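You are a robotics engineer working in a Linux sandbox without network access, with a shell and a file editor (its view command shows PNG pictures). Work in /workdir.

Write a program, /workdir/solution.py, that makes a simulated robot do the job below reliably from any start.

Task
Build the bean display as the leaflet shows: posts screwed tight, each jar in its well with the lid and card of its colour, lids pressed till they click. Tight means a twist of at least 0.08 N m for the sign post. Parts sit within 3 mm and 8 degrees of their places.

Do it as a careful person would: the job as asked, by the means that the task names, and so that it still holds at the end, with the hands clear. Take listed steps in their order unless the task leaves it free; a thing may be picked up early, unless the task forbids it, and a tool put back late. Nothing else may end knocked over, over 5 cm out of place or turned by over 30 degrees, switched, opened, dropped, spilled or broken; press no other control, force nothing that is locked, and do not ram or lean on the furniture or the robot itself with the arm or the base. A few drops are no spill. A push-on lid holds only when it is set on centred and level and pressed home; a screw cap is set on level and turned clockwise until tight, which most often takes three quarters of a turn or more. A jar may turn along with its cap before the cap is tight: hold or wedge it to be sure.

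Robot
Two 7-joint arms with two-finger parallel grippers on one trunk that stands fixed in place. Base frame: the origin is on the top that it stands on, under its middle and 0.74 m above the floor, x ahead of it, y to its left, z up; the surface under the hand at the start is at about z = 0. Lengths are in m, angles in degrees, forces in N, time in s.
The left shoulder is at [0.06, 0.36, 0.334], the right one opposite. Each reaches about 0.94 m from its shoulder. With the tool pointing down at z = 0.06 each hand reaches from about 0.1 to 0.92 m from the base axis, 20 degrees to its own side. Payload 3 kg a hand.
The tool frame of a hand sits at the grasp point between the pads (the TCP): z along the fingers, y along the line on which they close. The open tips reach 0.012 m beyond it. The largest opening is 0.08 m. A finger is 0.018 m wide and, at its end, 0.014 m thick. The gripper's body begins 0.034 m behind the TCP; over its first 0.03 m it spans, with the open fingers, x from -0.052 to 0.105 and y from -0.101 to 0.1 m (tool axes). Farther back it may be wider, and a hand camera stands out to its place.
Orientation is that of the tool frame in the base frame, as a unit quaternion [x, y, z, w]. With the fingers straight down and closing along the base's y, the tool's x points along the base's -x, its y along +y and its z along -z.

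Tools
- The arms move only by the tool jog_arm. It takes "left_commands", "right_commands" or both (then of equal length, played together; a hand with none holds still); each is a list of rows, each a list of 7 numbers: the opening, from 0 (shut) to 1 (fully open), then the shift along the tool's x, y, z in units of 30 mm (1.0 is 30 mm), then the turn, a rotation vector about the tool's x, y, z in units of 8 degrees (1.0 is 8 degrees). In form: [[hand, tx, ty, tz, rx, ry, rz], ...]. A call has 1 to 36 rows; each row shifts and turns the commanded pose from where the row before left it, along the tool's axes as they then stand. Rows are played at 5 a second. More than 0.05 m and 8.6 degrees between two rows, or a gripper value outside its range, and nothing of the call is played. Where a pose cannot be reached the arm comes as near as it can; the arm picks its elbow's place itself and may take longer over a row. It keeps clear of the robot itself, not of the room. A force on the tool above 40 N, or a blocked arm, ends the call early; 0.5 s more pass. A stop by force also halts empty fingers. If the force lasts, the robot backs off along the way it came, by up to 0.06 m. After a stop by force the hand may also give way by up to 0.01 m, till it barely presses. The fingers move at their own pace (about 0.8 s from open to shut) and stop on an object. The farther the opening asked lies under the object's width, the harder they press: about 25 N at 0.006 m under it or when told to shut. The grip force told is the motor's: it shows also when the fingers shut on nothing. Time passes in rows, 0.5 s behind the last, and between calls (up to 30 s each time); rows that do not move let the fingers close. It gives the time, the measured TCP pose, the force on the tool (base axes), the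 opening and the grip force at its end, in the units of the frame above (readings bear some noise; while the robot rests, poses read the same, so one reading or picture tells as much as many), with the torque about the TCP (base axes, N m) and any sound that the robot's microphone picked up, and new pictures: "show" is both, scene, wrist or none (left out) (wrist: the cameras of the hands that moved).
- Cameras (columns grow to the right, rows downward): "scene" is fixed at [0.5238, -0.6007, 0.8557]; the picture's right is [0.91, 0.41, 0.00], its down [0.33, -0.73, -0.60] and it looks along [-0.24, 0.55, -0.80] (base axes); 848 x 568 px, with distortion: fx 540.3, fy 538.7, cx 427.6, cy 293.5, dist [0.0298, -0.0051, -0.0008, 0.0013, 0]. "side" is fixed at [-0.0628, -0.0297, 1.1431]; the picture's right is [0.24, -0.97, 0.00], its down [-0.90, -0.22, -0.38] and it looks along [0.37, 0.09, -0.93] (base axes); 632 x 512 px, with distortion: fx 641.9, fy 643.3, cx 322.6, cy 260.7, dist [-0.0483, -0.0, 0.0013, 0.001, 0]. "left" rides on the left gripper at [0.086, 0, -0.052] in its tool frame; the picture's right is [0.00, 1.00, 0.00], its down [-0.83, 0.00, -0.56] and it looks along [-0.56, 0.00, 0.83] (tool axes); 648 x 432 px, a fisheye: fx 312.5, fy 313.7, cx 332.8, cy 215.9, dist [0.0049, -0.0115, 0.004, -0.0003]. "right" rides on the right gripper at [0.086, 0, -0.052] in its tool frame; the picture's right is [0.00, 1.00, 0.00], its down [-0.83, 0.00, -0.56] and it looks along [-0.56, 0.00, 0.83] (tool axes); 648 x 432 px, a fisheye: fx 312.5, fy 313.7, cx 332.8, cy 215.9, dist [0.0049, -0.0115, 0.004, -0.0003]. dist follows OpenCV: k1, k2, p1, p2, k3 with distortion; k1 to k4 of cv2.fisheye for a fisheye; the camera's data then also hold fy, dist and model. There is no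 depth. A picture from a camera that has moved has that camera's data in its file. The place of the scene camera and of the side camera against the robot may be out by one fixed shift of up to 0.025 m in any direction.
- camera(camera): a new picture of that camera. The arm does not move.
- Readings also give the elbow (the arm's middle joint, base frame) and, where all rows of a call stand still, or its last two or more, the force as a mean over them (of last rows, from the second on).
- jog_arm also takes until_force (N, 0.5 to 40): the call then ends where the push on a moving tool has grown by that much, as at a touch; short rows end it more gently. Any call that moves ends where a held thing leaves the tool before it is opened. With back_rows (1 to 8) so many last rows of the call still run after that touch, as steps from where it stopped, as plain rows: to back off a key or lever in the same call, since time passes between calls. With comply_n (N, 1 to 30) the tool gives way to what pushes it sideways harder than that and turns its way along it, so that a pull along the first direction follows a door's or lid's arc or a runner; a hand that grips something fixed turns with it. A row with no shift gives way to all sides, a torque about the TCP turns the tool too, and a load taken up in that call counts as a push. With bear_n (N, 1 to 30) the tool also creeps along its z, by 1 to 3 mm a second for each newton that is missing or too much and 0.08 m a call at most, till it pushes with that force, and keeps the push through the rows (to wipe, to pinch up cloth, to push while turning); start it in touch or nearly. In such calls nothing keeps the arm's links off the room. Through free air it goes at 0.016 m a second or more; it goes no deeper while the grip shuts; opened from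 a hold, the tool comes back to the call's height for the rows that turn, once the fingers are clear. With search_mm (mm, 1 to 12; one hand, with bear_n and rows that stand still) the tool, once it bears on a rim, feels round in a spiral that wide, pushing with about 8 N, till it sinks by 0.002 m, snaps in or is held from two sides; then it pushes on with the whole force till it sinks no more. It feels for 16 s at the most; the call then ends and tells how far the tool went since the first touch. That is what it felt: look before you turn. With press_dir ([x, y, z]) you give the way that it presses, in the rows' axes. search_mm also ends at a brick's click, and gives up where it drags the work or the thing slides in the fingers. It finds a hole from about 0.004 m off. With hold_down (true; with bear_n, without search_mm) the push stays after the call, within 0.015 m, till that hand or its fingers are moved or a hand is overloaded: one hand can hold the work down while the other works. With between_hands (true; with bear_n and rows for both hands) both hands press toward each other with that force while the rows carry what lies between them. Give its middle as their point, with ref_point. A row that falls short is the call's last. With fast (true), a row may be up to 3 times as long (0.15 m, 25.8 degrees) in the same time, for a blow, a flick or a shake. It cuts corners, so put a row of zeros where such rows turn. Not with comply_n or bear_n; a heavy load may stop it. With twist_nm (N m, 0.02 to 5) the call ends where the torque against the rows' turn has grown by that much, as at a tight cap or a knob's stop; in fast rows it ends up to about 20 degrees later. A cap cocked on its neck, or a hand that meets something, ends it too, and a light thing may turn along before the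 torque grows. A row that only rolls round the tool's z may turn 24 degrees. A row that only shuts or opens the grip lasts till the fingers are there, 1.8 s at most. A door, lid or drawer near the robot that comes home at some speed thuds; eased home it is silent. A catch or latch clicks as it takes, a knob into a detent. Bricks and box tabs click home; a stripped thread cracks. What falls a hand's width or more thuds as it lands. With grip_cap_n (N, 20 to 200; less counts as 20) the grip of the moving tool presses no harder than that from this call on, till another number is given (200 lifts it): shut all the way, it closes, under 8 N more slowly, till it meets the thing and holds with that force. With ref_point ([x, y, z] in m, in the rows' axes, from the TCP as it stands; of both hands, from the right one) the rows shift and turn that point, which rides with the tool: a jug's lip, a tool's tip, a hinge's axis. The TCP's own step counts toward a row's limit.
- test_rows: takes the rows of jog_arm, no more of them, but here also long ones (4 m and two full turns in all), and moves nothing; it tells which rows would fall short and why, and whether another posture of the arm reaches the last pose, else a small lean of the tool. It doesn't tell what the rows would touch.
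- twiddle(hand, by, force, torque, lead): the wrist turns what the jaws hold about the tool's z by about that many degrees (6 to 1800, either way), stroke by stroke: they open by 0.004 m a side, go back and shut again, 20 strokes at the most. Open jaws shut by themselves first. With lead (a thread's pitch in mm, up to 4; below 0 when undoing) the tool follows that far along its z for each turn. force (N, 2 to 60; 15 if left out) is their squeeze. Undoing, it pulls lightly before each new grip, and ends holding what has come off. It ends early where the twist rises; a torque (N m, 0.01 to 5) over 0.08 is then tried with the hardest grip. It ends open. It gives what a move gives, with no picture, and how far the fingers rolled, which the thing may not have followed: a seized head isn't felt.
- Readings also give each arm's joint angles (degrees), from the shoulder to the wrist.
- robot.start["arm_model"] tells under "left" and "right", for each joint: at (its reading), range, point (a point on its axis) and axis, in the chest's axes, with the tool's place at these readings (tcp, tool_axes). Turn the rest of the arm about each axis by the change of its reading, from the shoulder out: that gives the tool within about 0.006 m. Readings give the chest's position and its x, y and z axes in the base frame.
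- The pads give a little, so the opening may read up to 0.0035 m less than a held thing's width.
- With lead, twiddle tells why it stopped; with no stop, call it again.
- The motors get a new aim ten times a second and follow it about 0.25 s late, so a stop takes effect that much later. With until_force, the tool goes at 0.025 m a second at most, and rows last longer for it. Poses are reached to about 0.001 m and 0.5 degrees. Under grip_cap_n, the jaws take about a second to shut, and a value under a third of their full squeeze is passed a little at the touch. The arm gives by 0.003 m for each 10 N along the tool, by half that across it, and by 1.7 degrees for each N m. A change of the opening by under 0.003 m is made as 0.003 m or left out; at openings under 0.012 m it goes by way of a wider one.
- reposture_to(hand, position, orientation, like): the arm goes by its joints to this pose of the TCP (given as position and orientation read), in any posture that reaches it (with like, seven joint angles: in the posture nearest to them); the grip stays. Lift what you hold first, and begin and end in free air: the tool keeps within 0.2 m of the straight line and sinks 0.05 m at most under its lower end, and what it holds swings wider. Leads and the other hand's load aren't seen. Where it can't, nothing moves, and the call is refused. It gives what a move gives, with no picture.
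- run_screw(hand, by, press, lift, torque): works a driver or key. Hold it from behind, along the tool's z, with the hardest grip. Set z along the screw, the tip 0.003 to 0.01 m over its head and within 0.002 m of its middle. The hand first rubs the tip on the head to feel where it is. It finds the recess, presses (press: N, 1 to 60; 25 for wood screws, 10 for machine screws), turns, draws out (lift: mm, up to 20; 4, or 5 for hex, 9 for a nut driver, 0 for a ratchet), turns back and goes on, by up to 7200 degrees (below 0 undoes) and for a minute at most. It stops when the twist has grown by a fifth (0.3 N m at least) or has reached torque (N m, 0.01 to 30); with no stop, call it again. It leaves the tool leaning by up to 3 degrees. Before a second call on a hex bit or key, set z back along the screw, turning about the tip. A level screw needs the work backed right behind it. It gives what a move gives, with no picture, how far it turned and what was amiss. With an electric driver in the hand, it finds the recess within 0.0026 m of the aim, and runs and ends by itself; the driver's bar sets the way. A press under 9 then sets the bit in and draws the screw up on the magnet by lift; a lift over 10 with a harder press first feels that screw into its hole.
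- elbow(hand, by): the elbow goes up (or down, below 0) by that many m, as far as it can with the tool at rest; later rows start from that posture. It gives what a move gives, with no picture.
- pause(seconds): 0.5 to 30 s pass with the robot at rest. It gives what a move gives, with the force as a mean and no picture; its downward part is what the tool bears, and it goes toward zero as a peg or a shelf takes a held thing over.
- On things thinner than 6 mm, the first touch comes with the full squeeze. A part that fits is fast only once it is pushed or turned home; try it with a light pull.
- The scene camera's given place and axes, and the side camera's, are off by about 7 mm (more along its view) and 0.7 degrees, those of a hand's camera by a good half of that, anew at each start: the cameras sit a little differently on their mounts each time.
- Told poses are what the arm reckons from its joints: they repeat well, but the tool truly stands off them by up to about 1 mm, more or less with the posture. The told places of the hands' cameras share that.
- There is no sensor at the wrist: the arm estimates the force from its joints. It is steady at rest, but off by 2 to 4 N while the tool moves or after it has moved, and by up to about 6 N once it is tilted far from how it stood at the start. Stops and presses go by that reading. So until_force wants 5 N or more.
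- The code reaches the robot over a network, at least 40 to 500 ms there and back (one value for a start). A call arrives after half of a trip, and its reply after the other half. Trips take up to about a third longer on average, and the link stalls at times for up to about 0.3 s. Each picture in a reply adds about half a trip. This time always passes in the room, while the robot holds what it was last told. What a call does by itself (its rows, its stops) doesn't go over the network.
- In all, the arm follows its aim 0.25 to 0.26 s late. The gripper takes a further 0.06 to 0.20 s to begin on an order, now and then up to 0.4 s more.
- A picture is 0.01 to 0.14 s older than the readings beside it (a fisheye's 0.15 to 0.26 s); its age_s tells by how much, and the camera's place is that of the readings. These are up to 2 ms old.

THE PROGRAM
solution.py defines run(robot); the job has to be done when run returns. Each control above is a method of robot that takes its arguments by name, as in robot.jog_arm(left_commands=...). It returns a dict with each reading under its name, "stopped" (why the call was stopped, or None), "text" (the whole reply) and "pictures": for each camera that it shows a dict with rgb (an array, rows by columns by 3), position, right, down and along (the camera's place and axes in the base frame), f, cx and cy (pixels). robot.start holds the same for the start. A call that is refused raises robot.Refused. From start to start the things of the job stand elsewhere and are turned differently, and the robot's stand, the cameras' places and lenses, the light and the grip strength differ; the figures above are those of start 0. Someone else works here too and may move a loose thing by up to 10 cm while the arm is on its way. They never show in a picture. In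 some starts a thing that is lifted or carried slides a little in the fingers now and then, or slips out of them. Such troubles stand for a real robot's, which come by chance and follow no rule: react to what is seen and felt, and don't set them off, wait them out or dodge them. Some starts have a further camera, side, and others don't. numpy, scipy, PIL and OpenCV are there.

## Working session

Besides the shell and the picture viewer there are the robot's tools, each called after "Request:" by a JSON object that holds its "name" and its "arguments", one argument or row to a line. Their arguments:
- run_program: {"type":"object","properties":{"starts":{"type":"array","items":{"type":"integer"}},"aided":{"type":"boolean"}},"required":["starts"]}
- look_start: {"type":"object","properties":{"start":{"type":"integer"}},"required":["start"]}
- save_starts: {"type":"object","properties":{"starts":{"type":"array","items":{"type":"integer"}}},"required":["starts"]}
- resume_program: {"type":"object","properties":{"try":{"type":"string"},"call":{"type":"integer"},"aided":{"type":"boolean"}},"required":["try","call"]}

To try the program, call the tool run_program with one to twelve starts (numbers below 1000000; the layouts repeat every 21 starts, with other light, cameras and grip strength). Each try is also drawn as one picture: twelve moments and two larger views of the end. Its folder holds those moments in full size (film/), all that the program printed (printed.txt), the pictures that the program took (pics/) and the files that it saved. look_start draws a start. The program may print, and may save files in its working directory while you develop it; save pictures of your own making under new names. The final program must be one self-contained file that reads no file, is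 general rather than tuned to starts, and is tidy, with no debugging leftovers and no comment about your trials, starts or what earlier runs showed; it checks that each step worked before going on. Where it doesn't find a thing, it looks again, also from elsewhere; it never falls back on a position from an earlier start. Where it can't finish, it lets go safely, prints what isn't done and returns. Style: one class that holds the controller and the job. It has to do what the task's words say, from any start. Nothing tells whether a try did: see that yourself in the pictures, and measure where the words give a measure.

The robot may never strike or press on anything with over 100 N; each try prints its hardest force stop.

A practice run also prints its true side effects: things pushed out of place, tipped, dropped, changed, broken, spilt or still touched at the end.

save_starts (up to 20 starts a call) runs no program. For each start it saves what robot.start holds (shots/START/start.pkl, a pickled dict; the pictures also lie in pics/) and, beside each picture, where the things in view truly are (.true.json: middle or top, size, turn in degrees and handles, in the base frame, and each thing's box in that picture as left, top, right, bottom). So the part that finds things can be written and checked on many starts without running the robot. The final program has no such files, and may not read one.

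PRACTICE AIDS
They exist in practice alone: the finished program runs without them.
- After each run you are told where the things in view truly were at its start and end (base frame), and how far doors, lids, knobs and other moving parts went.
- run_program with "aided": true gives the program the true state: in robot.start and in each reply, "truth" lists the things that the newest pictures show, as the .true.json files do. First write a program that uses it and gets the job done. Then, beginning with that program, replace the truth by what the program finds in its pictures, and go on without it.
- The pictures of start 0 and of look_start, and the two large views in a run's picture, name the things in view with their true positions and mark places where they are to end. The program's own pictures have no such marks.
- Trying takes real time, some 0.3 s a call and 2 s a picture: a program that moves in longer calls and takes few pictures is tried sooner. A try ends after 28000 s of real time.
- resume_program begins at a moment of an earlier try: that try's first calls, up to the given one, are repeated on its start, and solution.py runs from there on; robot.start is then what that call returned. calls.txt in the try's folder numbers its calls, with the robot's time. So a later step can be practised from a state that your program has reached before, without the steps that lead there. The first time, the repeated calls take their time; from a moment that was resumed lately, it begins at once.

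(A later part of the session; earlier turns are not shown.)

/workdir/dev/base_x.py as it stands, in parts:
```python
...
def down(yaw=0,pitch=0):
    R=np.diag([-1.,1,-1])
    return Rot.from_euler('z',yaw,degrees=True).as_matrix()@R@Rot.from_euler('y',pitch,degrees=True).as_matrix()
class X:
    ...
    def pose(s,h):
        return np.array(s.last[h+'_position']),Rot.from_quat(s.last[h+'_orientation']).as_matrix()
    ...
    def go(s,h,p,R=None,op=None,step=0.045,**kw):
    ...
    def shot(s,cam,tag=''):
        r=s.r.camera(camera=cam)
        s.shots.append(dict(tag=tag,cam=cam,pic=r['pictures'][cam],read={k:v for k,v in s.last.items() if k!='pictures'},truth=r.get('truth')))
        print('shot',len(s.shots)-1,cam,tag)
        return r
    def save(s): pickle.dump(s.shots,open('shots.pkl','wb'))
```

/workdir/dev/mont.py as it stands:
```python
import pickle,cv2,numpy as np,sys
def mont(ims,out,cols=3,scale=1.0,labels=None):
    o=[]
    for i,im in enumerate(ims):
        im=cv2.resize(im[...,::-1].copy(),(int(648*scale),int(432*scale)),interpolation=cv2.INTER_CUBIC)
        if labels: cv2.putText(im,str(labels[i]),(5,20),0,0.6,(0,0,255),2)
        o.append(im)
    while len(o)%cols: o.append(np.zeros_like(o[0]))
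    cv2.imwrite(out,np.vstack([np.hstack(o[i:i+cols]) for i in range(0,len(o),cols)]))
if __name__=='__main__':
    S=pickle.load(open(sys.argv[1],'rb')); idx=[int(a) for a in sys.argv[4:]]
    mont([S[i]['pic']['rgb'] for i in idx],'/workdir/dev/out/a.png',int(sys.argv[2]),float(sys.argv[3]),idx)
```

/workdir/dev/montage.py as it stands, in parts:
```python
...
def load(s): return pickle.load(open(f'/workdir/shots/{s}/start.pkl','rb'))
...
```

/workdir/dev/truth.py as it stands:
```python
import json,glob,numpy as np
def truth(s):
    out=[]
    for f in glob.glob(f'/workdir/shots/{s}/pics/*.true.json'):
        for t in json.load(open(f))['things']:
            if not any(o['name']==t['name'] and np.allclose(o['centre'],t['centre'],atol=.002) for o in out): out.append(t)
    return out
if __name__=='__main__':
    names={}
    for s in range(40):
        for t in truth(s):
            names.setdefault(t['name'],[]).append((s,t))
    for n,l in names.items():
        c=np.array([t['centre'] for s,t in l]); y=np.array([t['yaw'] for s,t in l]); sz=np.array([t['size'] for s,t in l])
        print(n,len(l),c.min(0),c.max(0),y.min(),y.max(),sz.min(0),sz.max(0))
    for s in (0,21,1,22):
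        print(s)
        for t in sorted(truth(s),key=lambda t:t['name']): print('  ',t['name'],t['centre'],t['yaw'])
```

View /workdir/dev/out/a.png

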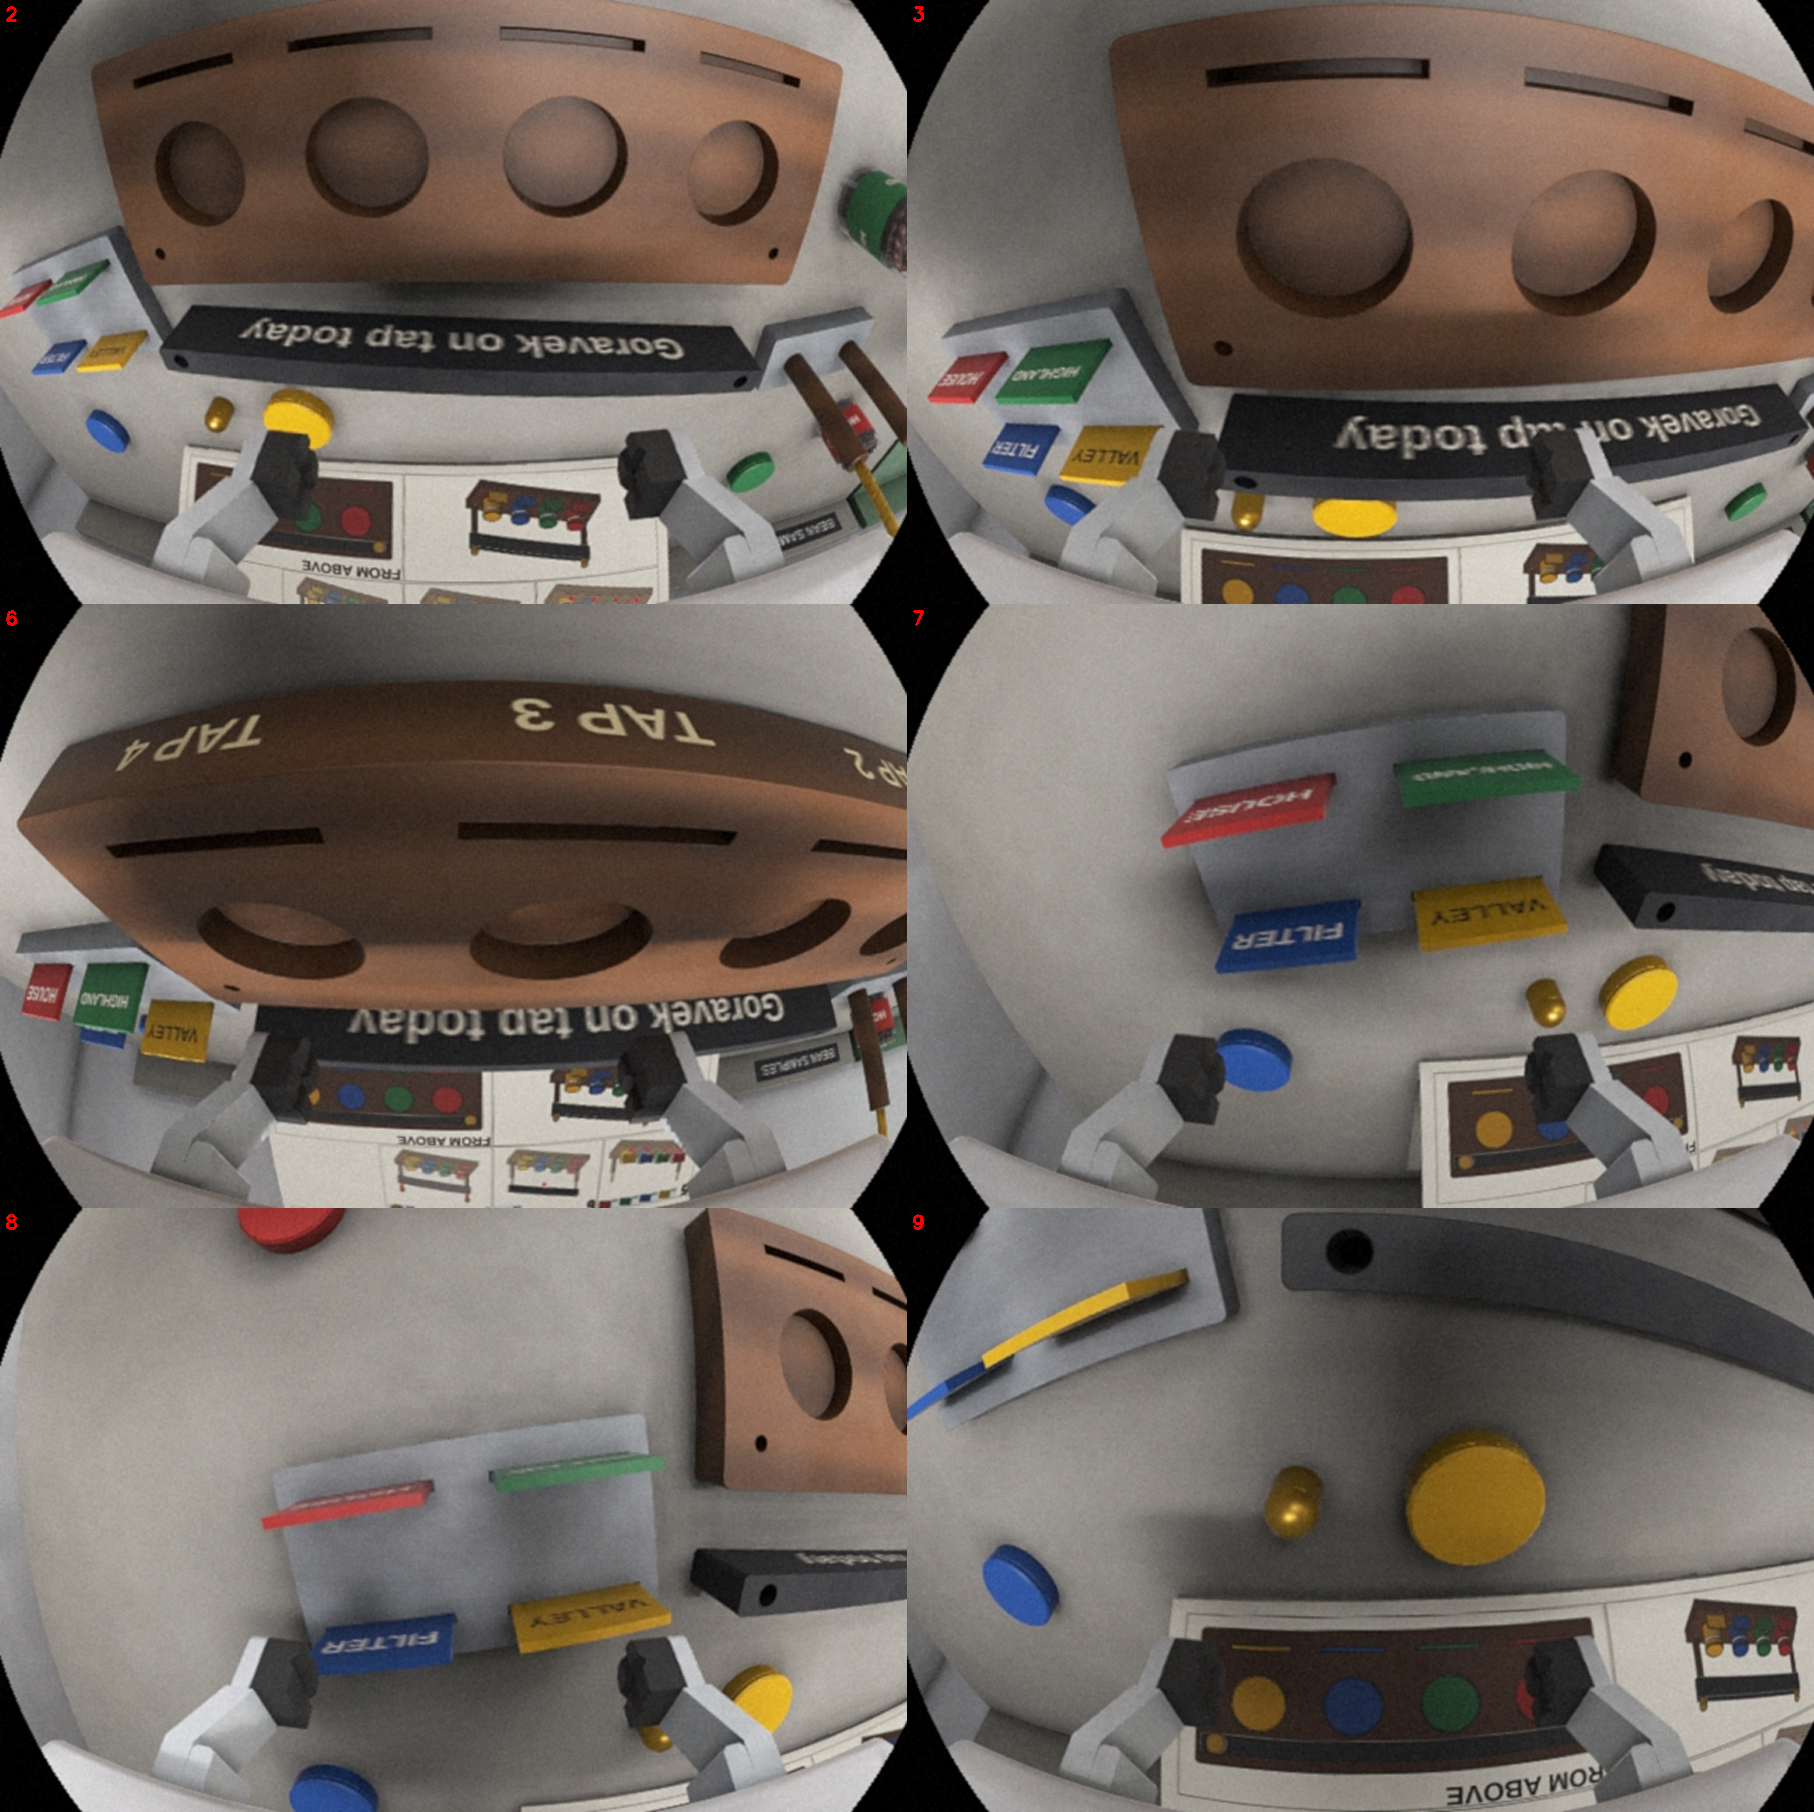

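```bash
cd /workdir; python3 dev/mont.py runs/003_start0/shots.pkl 2 1.4 10 12 13 4
```

```text
(no output)
```

View /workdir/dev/out/a.png

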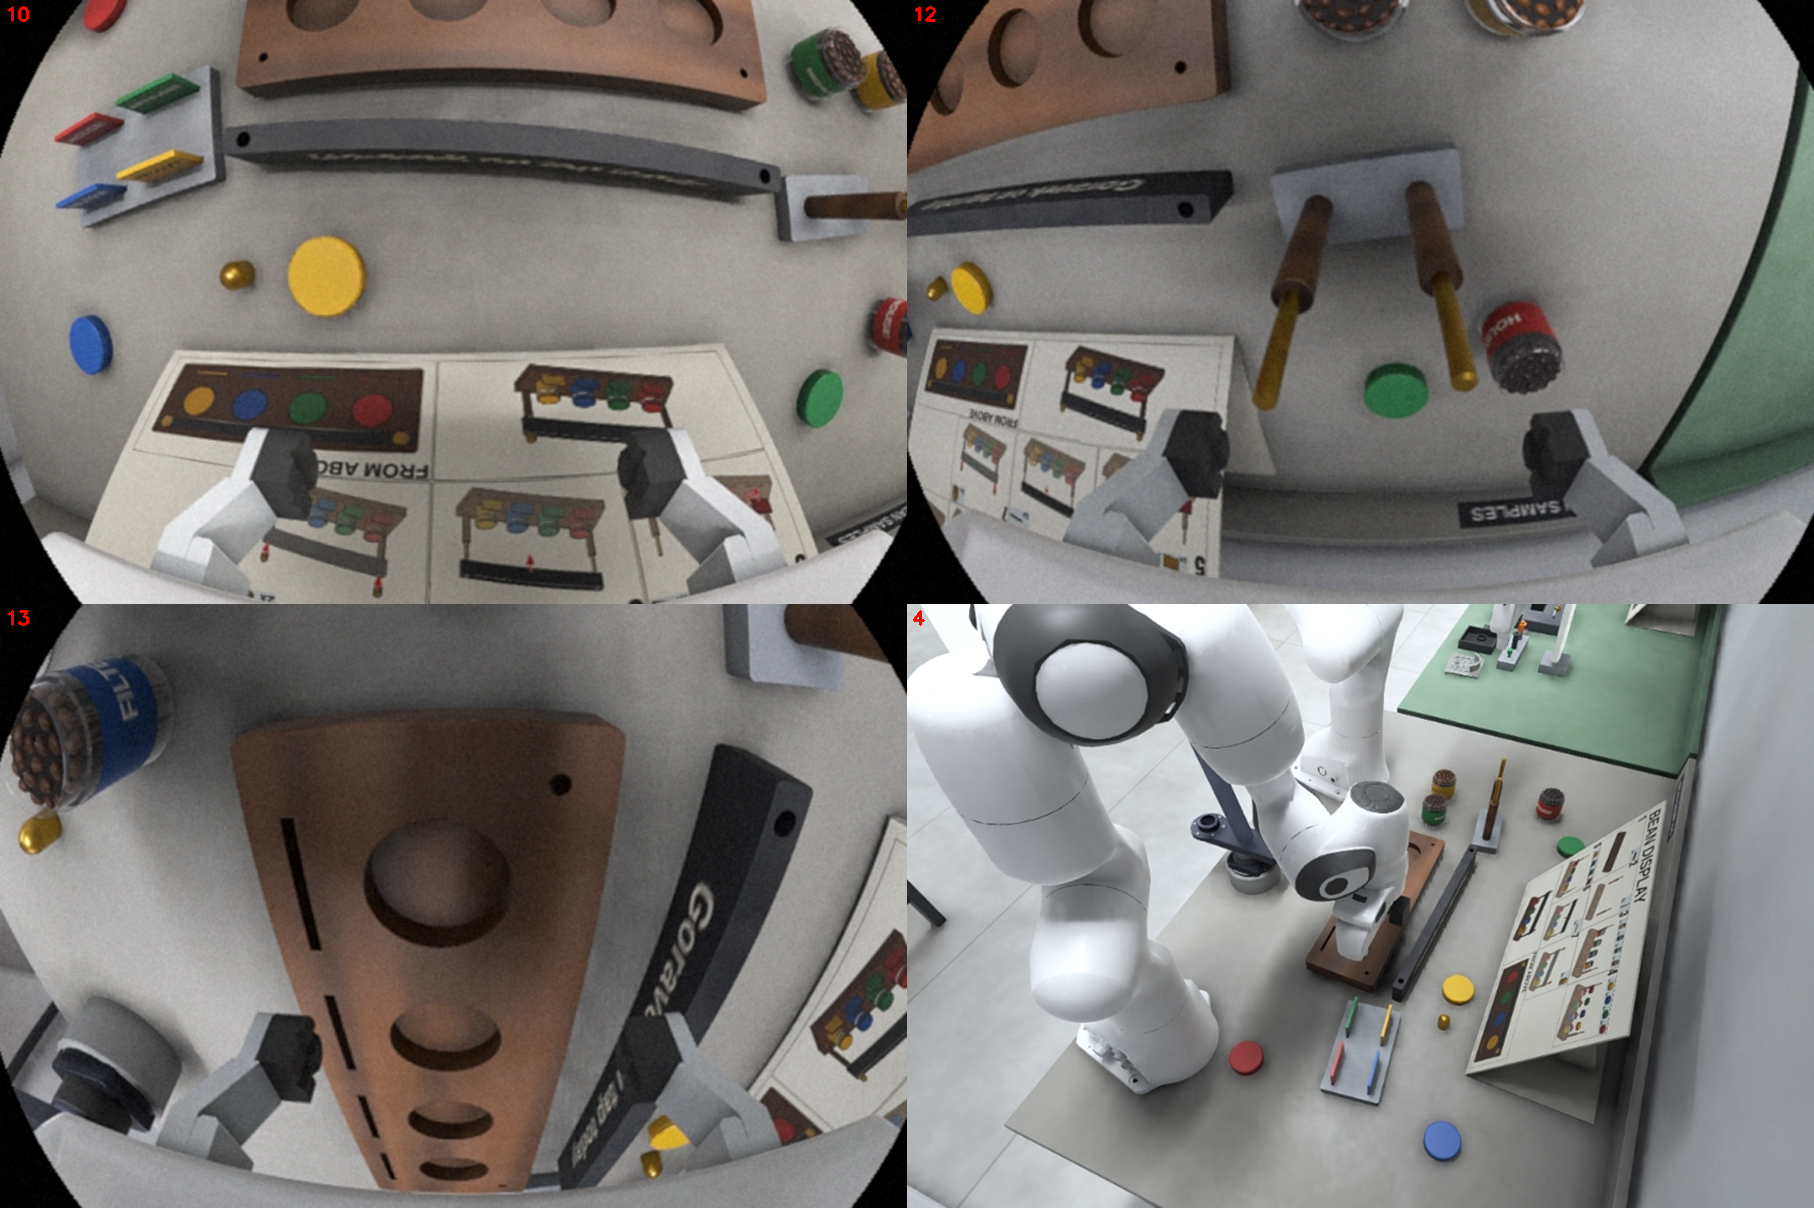

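```bash
cd /workdir; cat > dev/cam.py <<'E'
import numpy as np, cv2, pickle
from scipy.spatial.transform import Rotation as Rot
class View:
    def __init__(s,pic):
        s.rgb=pic['rgb']; s.pos=np.array(pic['position'],float)
        R=np.array([pic['right'],pic['down'],pic['along']],float).T
        u,_,vt=np.linalg.svd(R); s.R=u@vt
        s.f=np.array([pic['f'],pic.get('fy',pic['f'])]); s.c=np.array([pic['cx'],pic['cy']]); s.k=np.array(pic.get('dist',[0]*5),float); s.fish=pic.get('model')=='fisheye'
    def project(s,P,pos=None,R=None):
        q=(np.asarray(P,float)-(s.pos if pos is None else pos))@(s.R if R is None else R)
        k=s.k
        if s.fish:
            r=np.hypot(q[...,0],q[...,1])+1e-12; t=np.arctan2(r,q[...,2]); t2=t*t
            d=t*(1+t2*(k[0]+t2*(k[1]+t2*(k[2]+t2*k[3]))))
            return q[...,:2]*(d/r)[...,None]*s.f+s.c
        x=q[...,0]/q[...,2];y=q[...,1]/q[...,2];r2=x*x+y*y
        g=1+r2*(k[0]+r2*(k[1]+r2*k[4]))
        return np.stack([x*g+2*k[2]*x*y+k[3]*(r2+2*x*x),y*g+k[2]*(r2+2*y*y)+2*k[3]*x*y],-1)*s.f+s.c
    def ray(s,uv):
        m=(np.asarray(uv,float)-s.c)/s.f;k=s.k
        if s.fish:
            d=np.hypot(m[...,0],m[...,1])+1e-12;t=d.copy()
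            for _ in range(6):
                t2=t*t;t=d/(1+t2*(k[0]+t2*(k[1]+t2*(k[2]+t2*k[3]))))
            q=np.concatenate([m*(np.sin(t)/d)[...,None],np.cos(t)[...,None]],-1)
        else:
            x,y=m[...,0],m[...,1]
            for _ in range(8):
                r2=x*x+y*y;g=1+r2*(k[0]+r2*(k[1]+r2*k[4]))
                x,y=(m[...,0]-2*k[2]*x*y-k[3]*(r2+2*x*x))/g,(m[...,1]-k[2]*(r2+2*y*y)-2*k[3]*x*y)/g
            q=np.stack([x,y,np.ones_like(x)],-1);q/=np.linalg.norm(q,axis=-1,keepdims=True)
        return q@s.R.T
    def plane(s,uv,z):
        d=s.ray(uv);return s.pos+d*((z-s.pos[2])/d[...,2])[...,None]
    def ortho(s,o,ex,ey,w,h,res):
        a=(np.arange(int(w/res))-int(w/res)/2)*res;b=(np.arange(int(h/res))-int(h/res)/2)*res
        P=np.asarray(o)+a[None,:,None]*np.asarray(ex)+b[:,None,None]*np.asarray(ey)
        uv=s.project(P).astype(np.float32)
        return cv2.remap(s.rgb,uv[...,0],uv[...,1],cv2.INTER_CUBIC)
def grid(im,res,step=0.01):
    im=im.copy();h,w=im.shape[:2]
    for i in range(-60,60):
        x=int(round(w/2+i*step/res));y=int(round(h/2+i*step/res))
        c=(255,255,0) if i%5==0 else (0,255,255);L=12 if i%5==0 else 5
        cv2.line(im,(x,0),(x,L),c,1);cv2.line(im,(0,y),(L,y),c,1)
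    return im
E
python3 - <<'E'
import sys;sys.path.insert(0,'dev')
from cam import *
S=pickle.load(open('runs/003_start0/shots.pkl','rb'))
def tri(obs):
    A=np.zeros((3,3));b=np.zeros(3)
    for i,uv in obs:
        v=View(S[i]['pic']);d=v.ray(np.array(uv)/1.4);M=np.eye(3)-np.outer(d,d);A+=M;b+=M@v.pos
    return np.linalg.solve(A,b)
print(tri([(2,(160,254)),(3,(1223-907,348)),(7,(1685-907,760-604)),(8,(761,1443-1208)),(10,(263,57))]))
print(tri([(2,(773,254)),(10,(744,73)),(12,(1180-907,68)),(13,(560,785-604))]))
print('sign',tri([(2,(180,360)),(3,(1246-907,482)),(7,(1666-907,911-604)),(9,(1349-907,1251-1208)),(10,(243,139))]))
print(tri([(2,(740,382)),(10,(765,176)),(12,(1186-907,209)),(13,(785,823-604))]))
ims=[View(S[i]['pic']).ortho([0.28,0.0,0.024],[0,-1,0],[-1,0,0],0.45,0.2,0.00025) for i in (1,2)]
cv2.imwrite('dev/out/a.png',np.vstack([grid(i,0.00025) for i in ims])[...,::-1])
E
```

```text
[ 0.30145538 -0.13390235  0.0261856 ]
[0.30063227 0.19655695 0.02559734]
sign [ 0.3625493  -0.13435393  0.04340994]
[0.37741773 0.1955945  0.04154718]
```

View /workdir/dev/out/a.png

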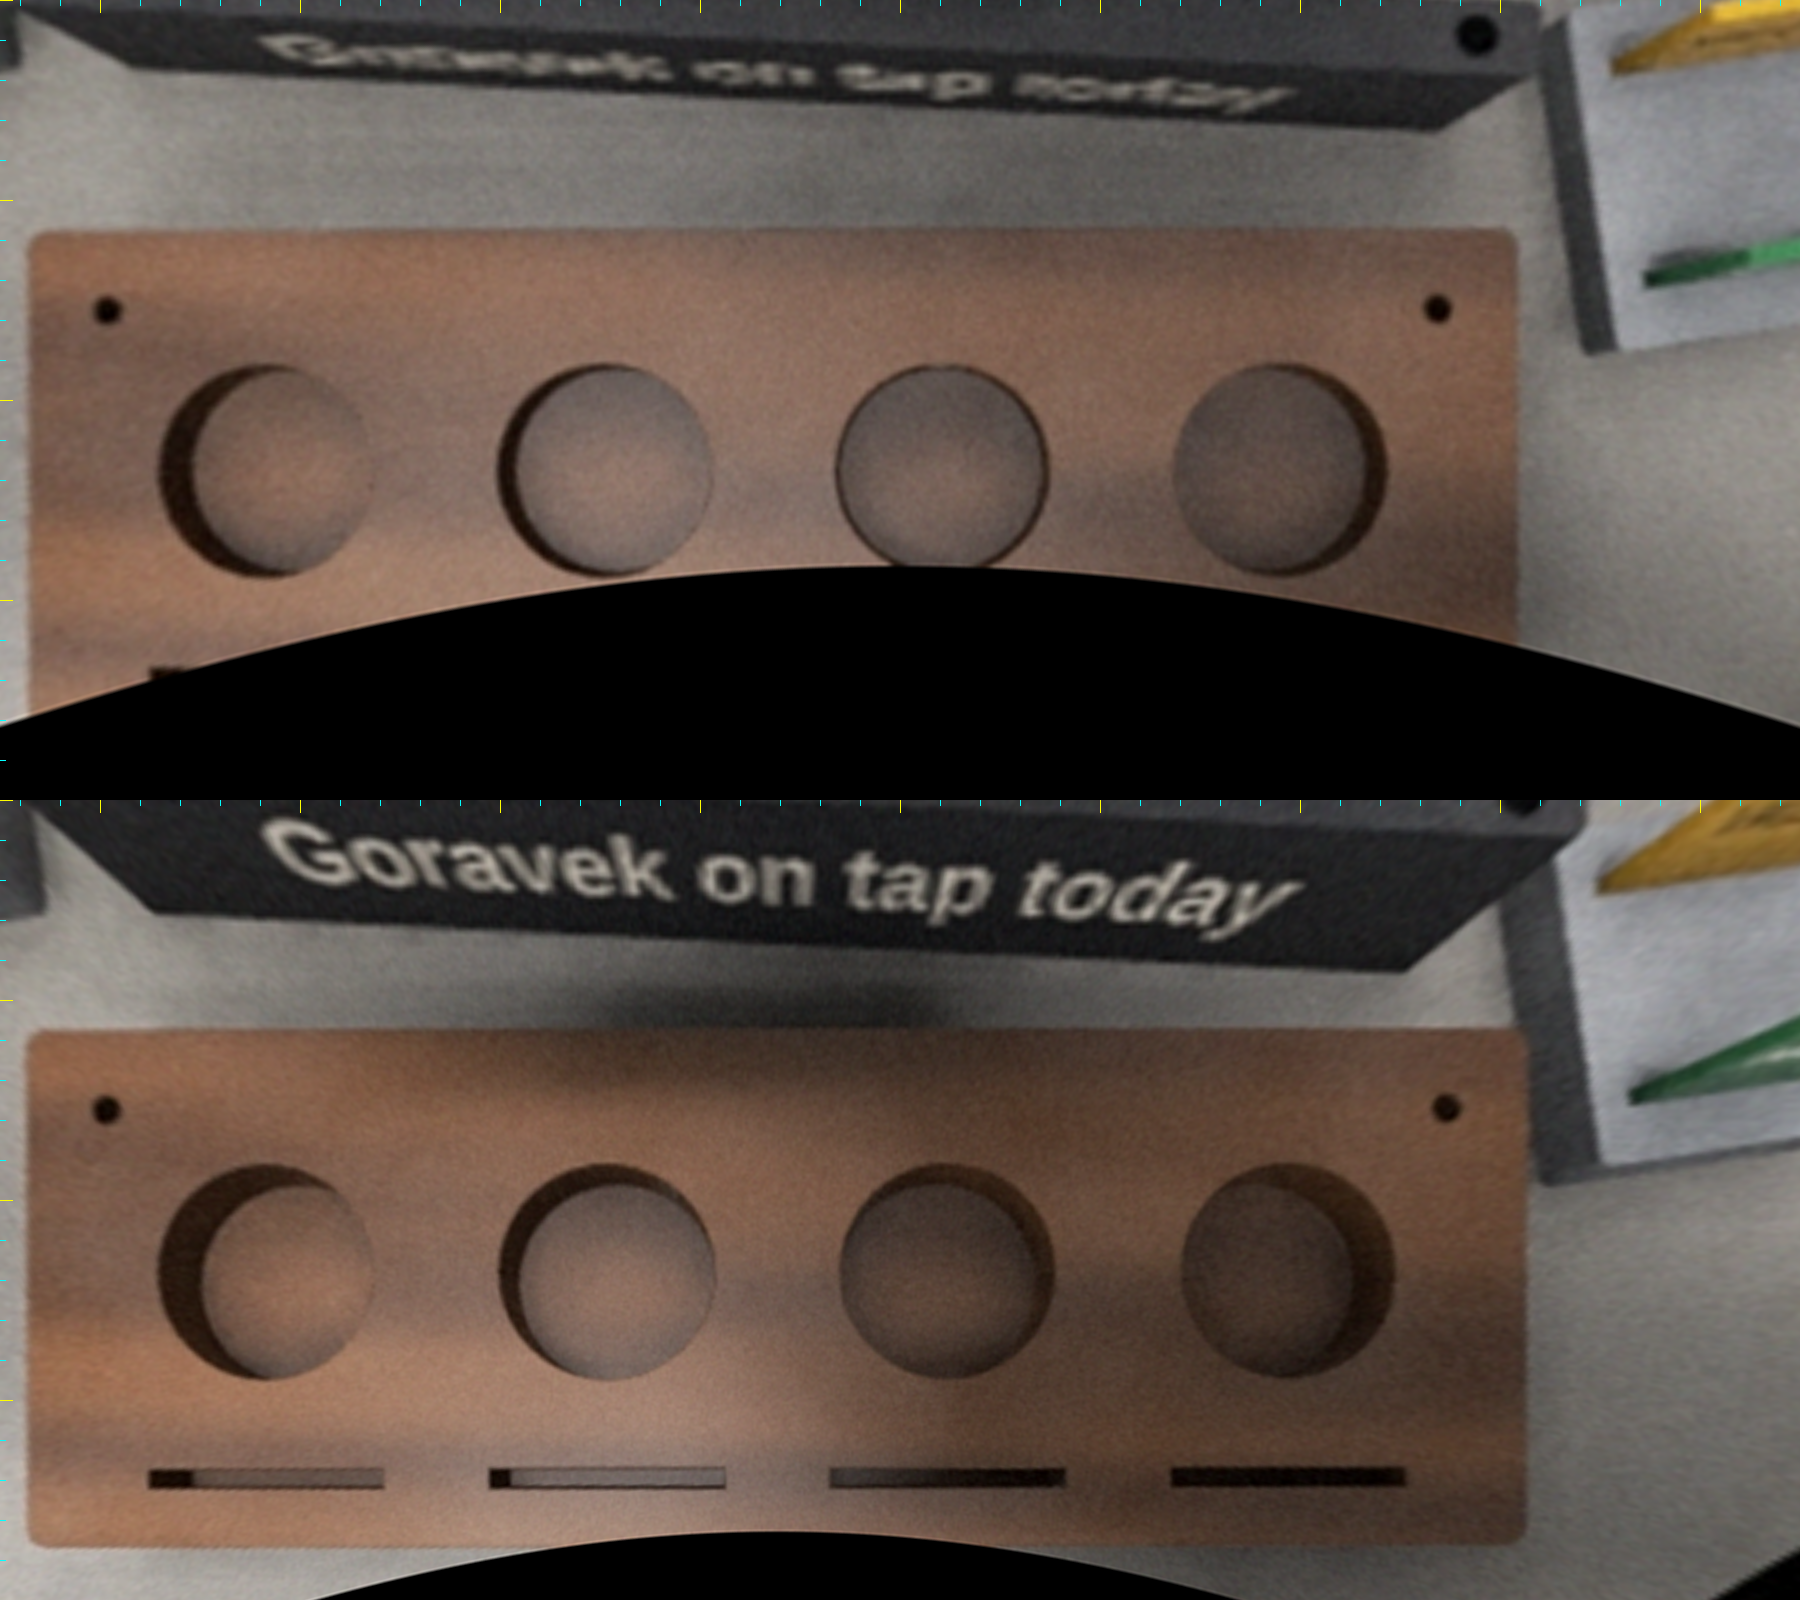

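```bash
cd /workdir
python3 - <<'E'
import sys;sys.path.insert(0,'dev')
from truth import *
import cv2
W=1500;H=800;im=np.full((H,W,3),255,np.uint8)
def px(p): return (int(W/2-p[1]*1000),int(H-120-p[0]*1000))
for y in(-.36,.36):
    for r in (.1,.2,.3,.8): cv2.circle(im,px((.06,y)),int(r*1000),(200,200,200),1)
cv2.circle(im,px((0,0)),50,(0,0,0),1)
for s in range(21):
    out=[]
    for t in truth(s):
        c=t['centre'];n=t['name']
        col,r=((0,0,255),8) if n.endswith('jar') else ((255,0,0),8) if 'lid' in n else ((0,160,200),5) if 'fin' in n else ((0,0,0),4) if 'post' in n else ((0,150,0),2) if 'card' in n else ((128,128,128),3)
        cv2.circle(im,px(c),r,col,-1)
        if r>=4: cv2.putText(im,str(s),(px(c)[0]+8,px(c)[1]),0,0.35,col,1)
        d=[np.hypot(c[0]-.06,c[1]-y) for y in(.36,-.36)]
        if not any(.3<a<.78 for a in d): out.append((n[-8:],c[:2],np.round(d,2).tolist()))
    print(s,[t['centre'][:2] for t in truth(s) if 'head' in t['name']],out)
cv2.imwrite('dev/out/a.png',im)
E
```

```text
0 [[0.368, 0.029]] []
1 [[0.355, -0.104]] [('end card', [0.327, -0.455], [0.86, 0.28]), ('fee card', [0.327, -0.375], [0.78, 0.27])]
2 [[0.368, -0.161]] [('end card', [0.299, -0.505], [0.9, 0.28]), ('fee card', [0.278, -0.428], [0.82, 0.23]), ('fee card', [0.332, -0.413], [0.82, 0.28]), ('jar lid', [0.14, -0.529], [0.89, 0.19])]
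3 [[0.314, -0.123]] [('end card', [0.289, -0.499], [0.89, 0.27]), ('fee card', [0.297, -0.42], [0.82, 0.24]), ('fee card', [0.352, -0.425], [0.84, 0.3]), ('jar lid', [0.199, -0.506], [0.88, 0.2])]
4 [[0.358, -0.178]] [('end card', [0.279, -0.522], [0.91, 0.27]), ('fee card', [0.278, -0.442], [0.83, 0.23]), ('fee card', [0.334, -0.441], [0.85, 0.29]), ('jar lid', [0.127, -0.576], [0.94, 0.23])]
5 [[0.354, -0.162]] [('end card', [0.328, -0.49], [0.89, 0.3]), ('fee card', [0.329, -0.41], [0.82, 0.27])]
6 [[0.355, -0.147]] [('end card', [0.292, -0.5], [0.89, 0.27]), ('fee card', [0.298, -0.421], [0.82, 0.25]), ('jar lid', [0.142, -0.461], [0.83, 0.13])]
7 [[0.357, -0.169]] [('jar lid', [0.169, -0.508], [0.87, 0.18]), ('jar lid', [0.265, -0.419], [0.81, 0.21])]
8 [[0.354, 0.003]] [('end card', [0.352, -0.399], [0.81, 0.29]), ('jar lid', [0.25, -0.426], [0.81, 0.2])]
9 [[0.318, -0.002]] [('end card', [0.272, -0.392], [0.78, 0.21]), ('fee card', [0.328, -0.393], [0.8, 0.27]), ('jar lid', [0.195, -0.502], [0.87, 0.2]), ('jar lid', [0.297, -0.514], [0.91, 0.28])]
10 [[0.369, -0.072]] [('end card', [0.305, -0.4], [0.8, 0.25]), ('jar lid', [0.198, -0.429], [0.8, 0.15])]
11 [[0.348, 0.112]] [('lend jar', [0.284, 0.401], [0.23, 0.79]), ('ffee jar', [0.268, 0.524], [0.26, 0.91])]
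12 [[0.375, -0.192]] [('fee card', [0.314, -0.472], [0.87, 0.28]), ('jar lid', [0.23, -0.498], [0.87, 0.22]), ('jar lid', [0.222, -0.415], [0.79, 0.17])]
13 [[0.387, -0.034]] [('jar lid', [0.277, -0.502], [0.89, 0.26])]
14 [[0.379, -0.091]] [('end card', [0.26, -0.5], [0.88, 0.24]), ('fee card', [0.255, -0.42], [0.8, 0.2]), ('fee card', [0.316, -0.497], [0.89, 0.29]), ('fee card', [0.311, -0.417], [0.82, 0.26]), ('jar lid', [0.138, -0.584], [0.95, 0.24])]
15 [[0.349, 0.128]] [('ffee jar', [0.198, 0.549], [0.23, 0.92]), ('ffee jar', [0.291, 0.432], [0.24, 0.82])]
16 [[0.358, -0.17]] [('fee card', [0.349, -0.425], [0.84, 0.3]), ('jar lid', [0.242, -0.558], [0.94, 0.27]), ('jar lid', [0.251, -0.428], [0.81, 0.2])]
17 [[0.367, -0.01]] [('s finial', [0.274, 0.424], [0.22, 0.81])]
18 [[0.358, -0.07]] [('end card', [0.328, -0.454], [0.86, 0.28]), ('fee card', [0.33, -0.374], [0.78, 0.27])]
19 [[0.351, 0.048]] [('ffee jar', [0.282, 0.457], [0.24, 0.85])]
20 [[0.358, 0.03]] [('ffee jar', [0.306, 0.513], [0.29, 0.91]), ('ffee jar', [0.263, 0.42], [0.21, 0.81])]
```

View /workdir/dev/out/a.png

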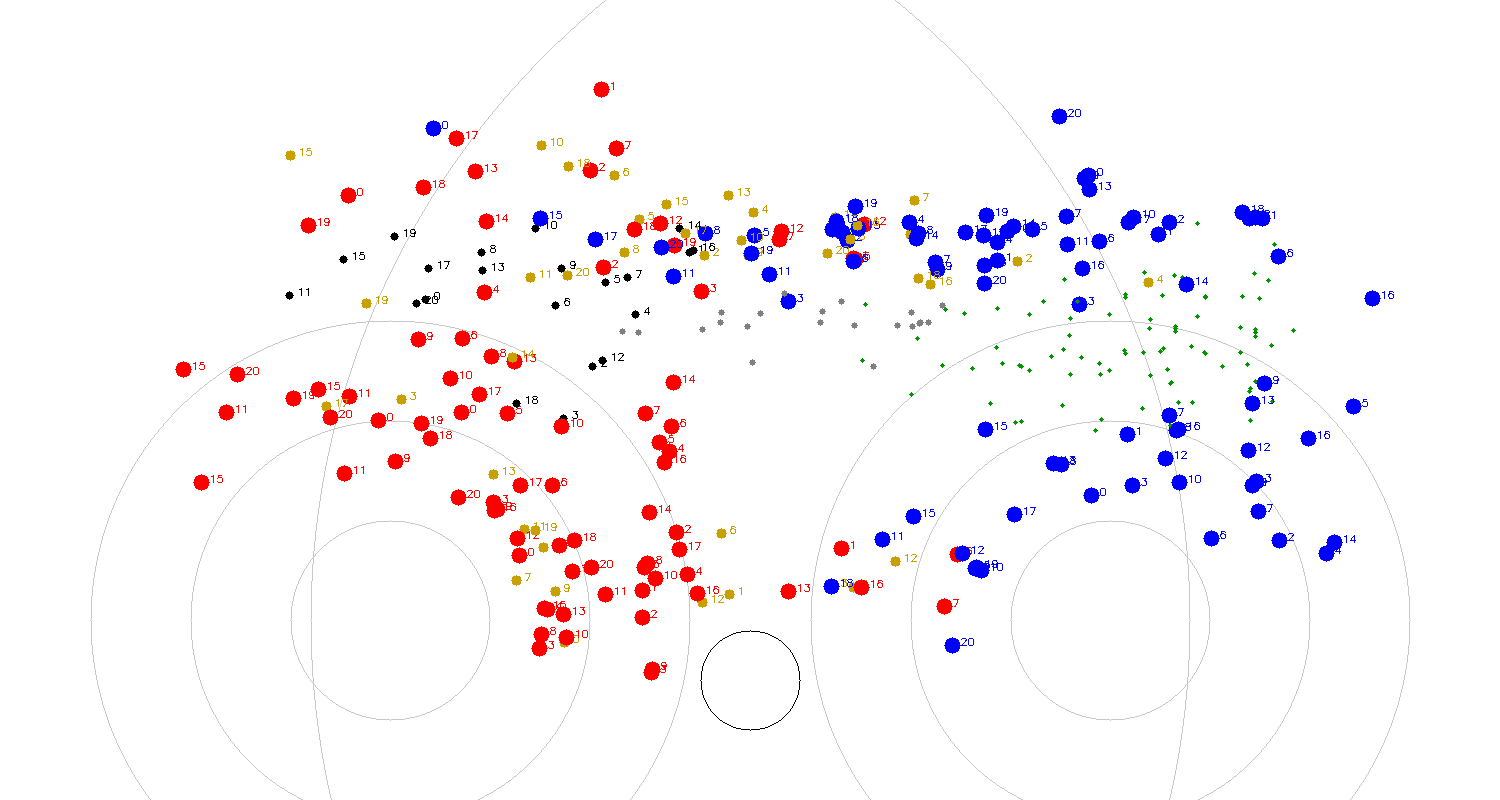

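```bash
cd /workdir; cat >> dev/base_x.py <<'E'
    def rep(s,h,p,R,like=None):
        kw=dict(hand=h,position=[float(v) for v in p],orientation=[float(v) for v in Rot.from_matrix(R).as_quat()])
        if like is not None: kw['like']=[float(v) for v in like]
        try: s.last=s.r.reposture_to(**kw)
        except s.r.Refused as e:
            print('refused',e); return None
        q,Q=s.pose(h)
        print('rep',h,np.round(p,4),'err',np.round((q-p)*1000,1),np.round(np.degrees(Rot.from_matrix(Q@R.T).as_rotvec()),2),'J',s.last[h+'_joint angles'],'t',s.last['clock'],s.last['stopped'])
        return s.last
    def aim(s,h,target,dist,yaw,pitch):
        R=down(yaw,pitch); along=R@np.array([-.5624,0,.8269])
        p=np.array(target)-along*dist-R@np.array([.086,0,-.052])
        return s.go(h,p,R)
E
cat dev/base_x.py > solution.py; cat >> solution.py <<'E'
def run(robot):
    x=X(robot)
    T=robot.start['truth']
    sg=[t for t in T if 'header' in t['name']][0]['centre']
    b=np.array([sg[0]-0.11,sg[1],0.027])
    x.go('left',[0.42,0.45,0.35],down(0))
    for h,sg_ in(('right',1),('left',-1)):
        x.go(h,[0.4,-0.1*sg_,0.3],down(0))
        for t,d,yaw,pitch in [((0,0),.3,0,20),((0,0),.2,0,20),((0,0),.22,0,0),((0,-.08),.2,-45,20),((0,-.08),.2,-80,10),((0,.05),.26,40,20),((0,0),.25,90,20),((0,-.1),.16,0,30),((0,0),.3,0,34)]:
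            x.aim(h,b+[t[0],t[1]*sg_,0],d,yaw*sg_,pitch); x.shot(h,'base')
        x.go(h,[0.42,-0.45*sg_,0.35],down(0))
    for h,o,sg_ in(('right','left',1),('left','right',-1)):
        x.go(o,[0.42,0.15*sg_,0.33],down(0))
        x.aim(h,[0.42,0.15*sg_,0.40],0.33,90*sg_,-56)
        for yaw in (0,-90,90):
            x.go(o,[0.42,0.15*sg_,0.33],down(yaw*sg_/2))
            x.go(o,[0.42,0.15*sg_,0.33],down(yaw*sg_)); x.shot(h,'hand')
            x.go(o,[0.42,0.15*sg_,0.33],down(0))
        x.go(o,[0.42,0.45*sg_,0.35],down(0))
        x.go(h,[0.42,-0.3*sg_,0.35],down(0))
    x.save()
E
```

```text
(no output)
```

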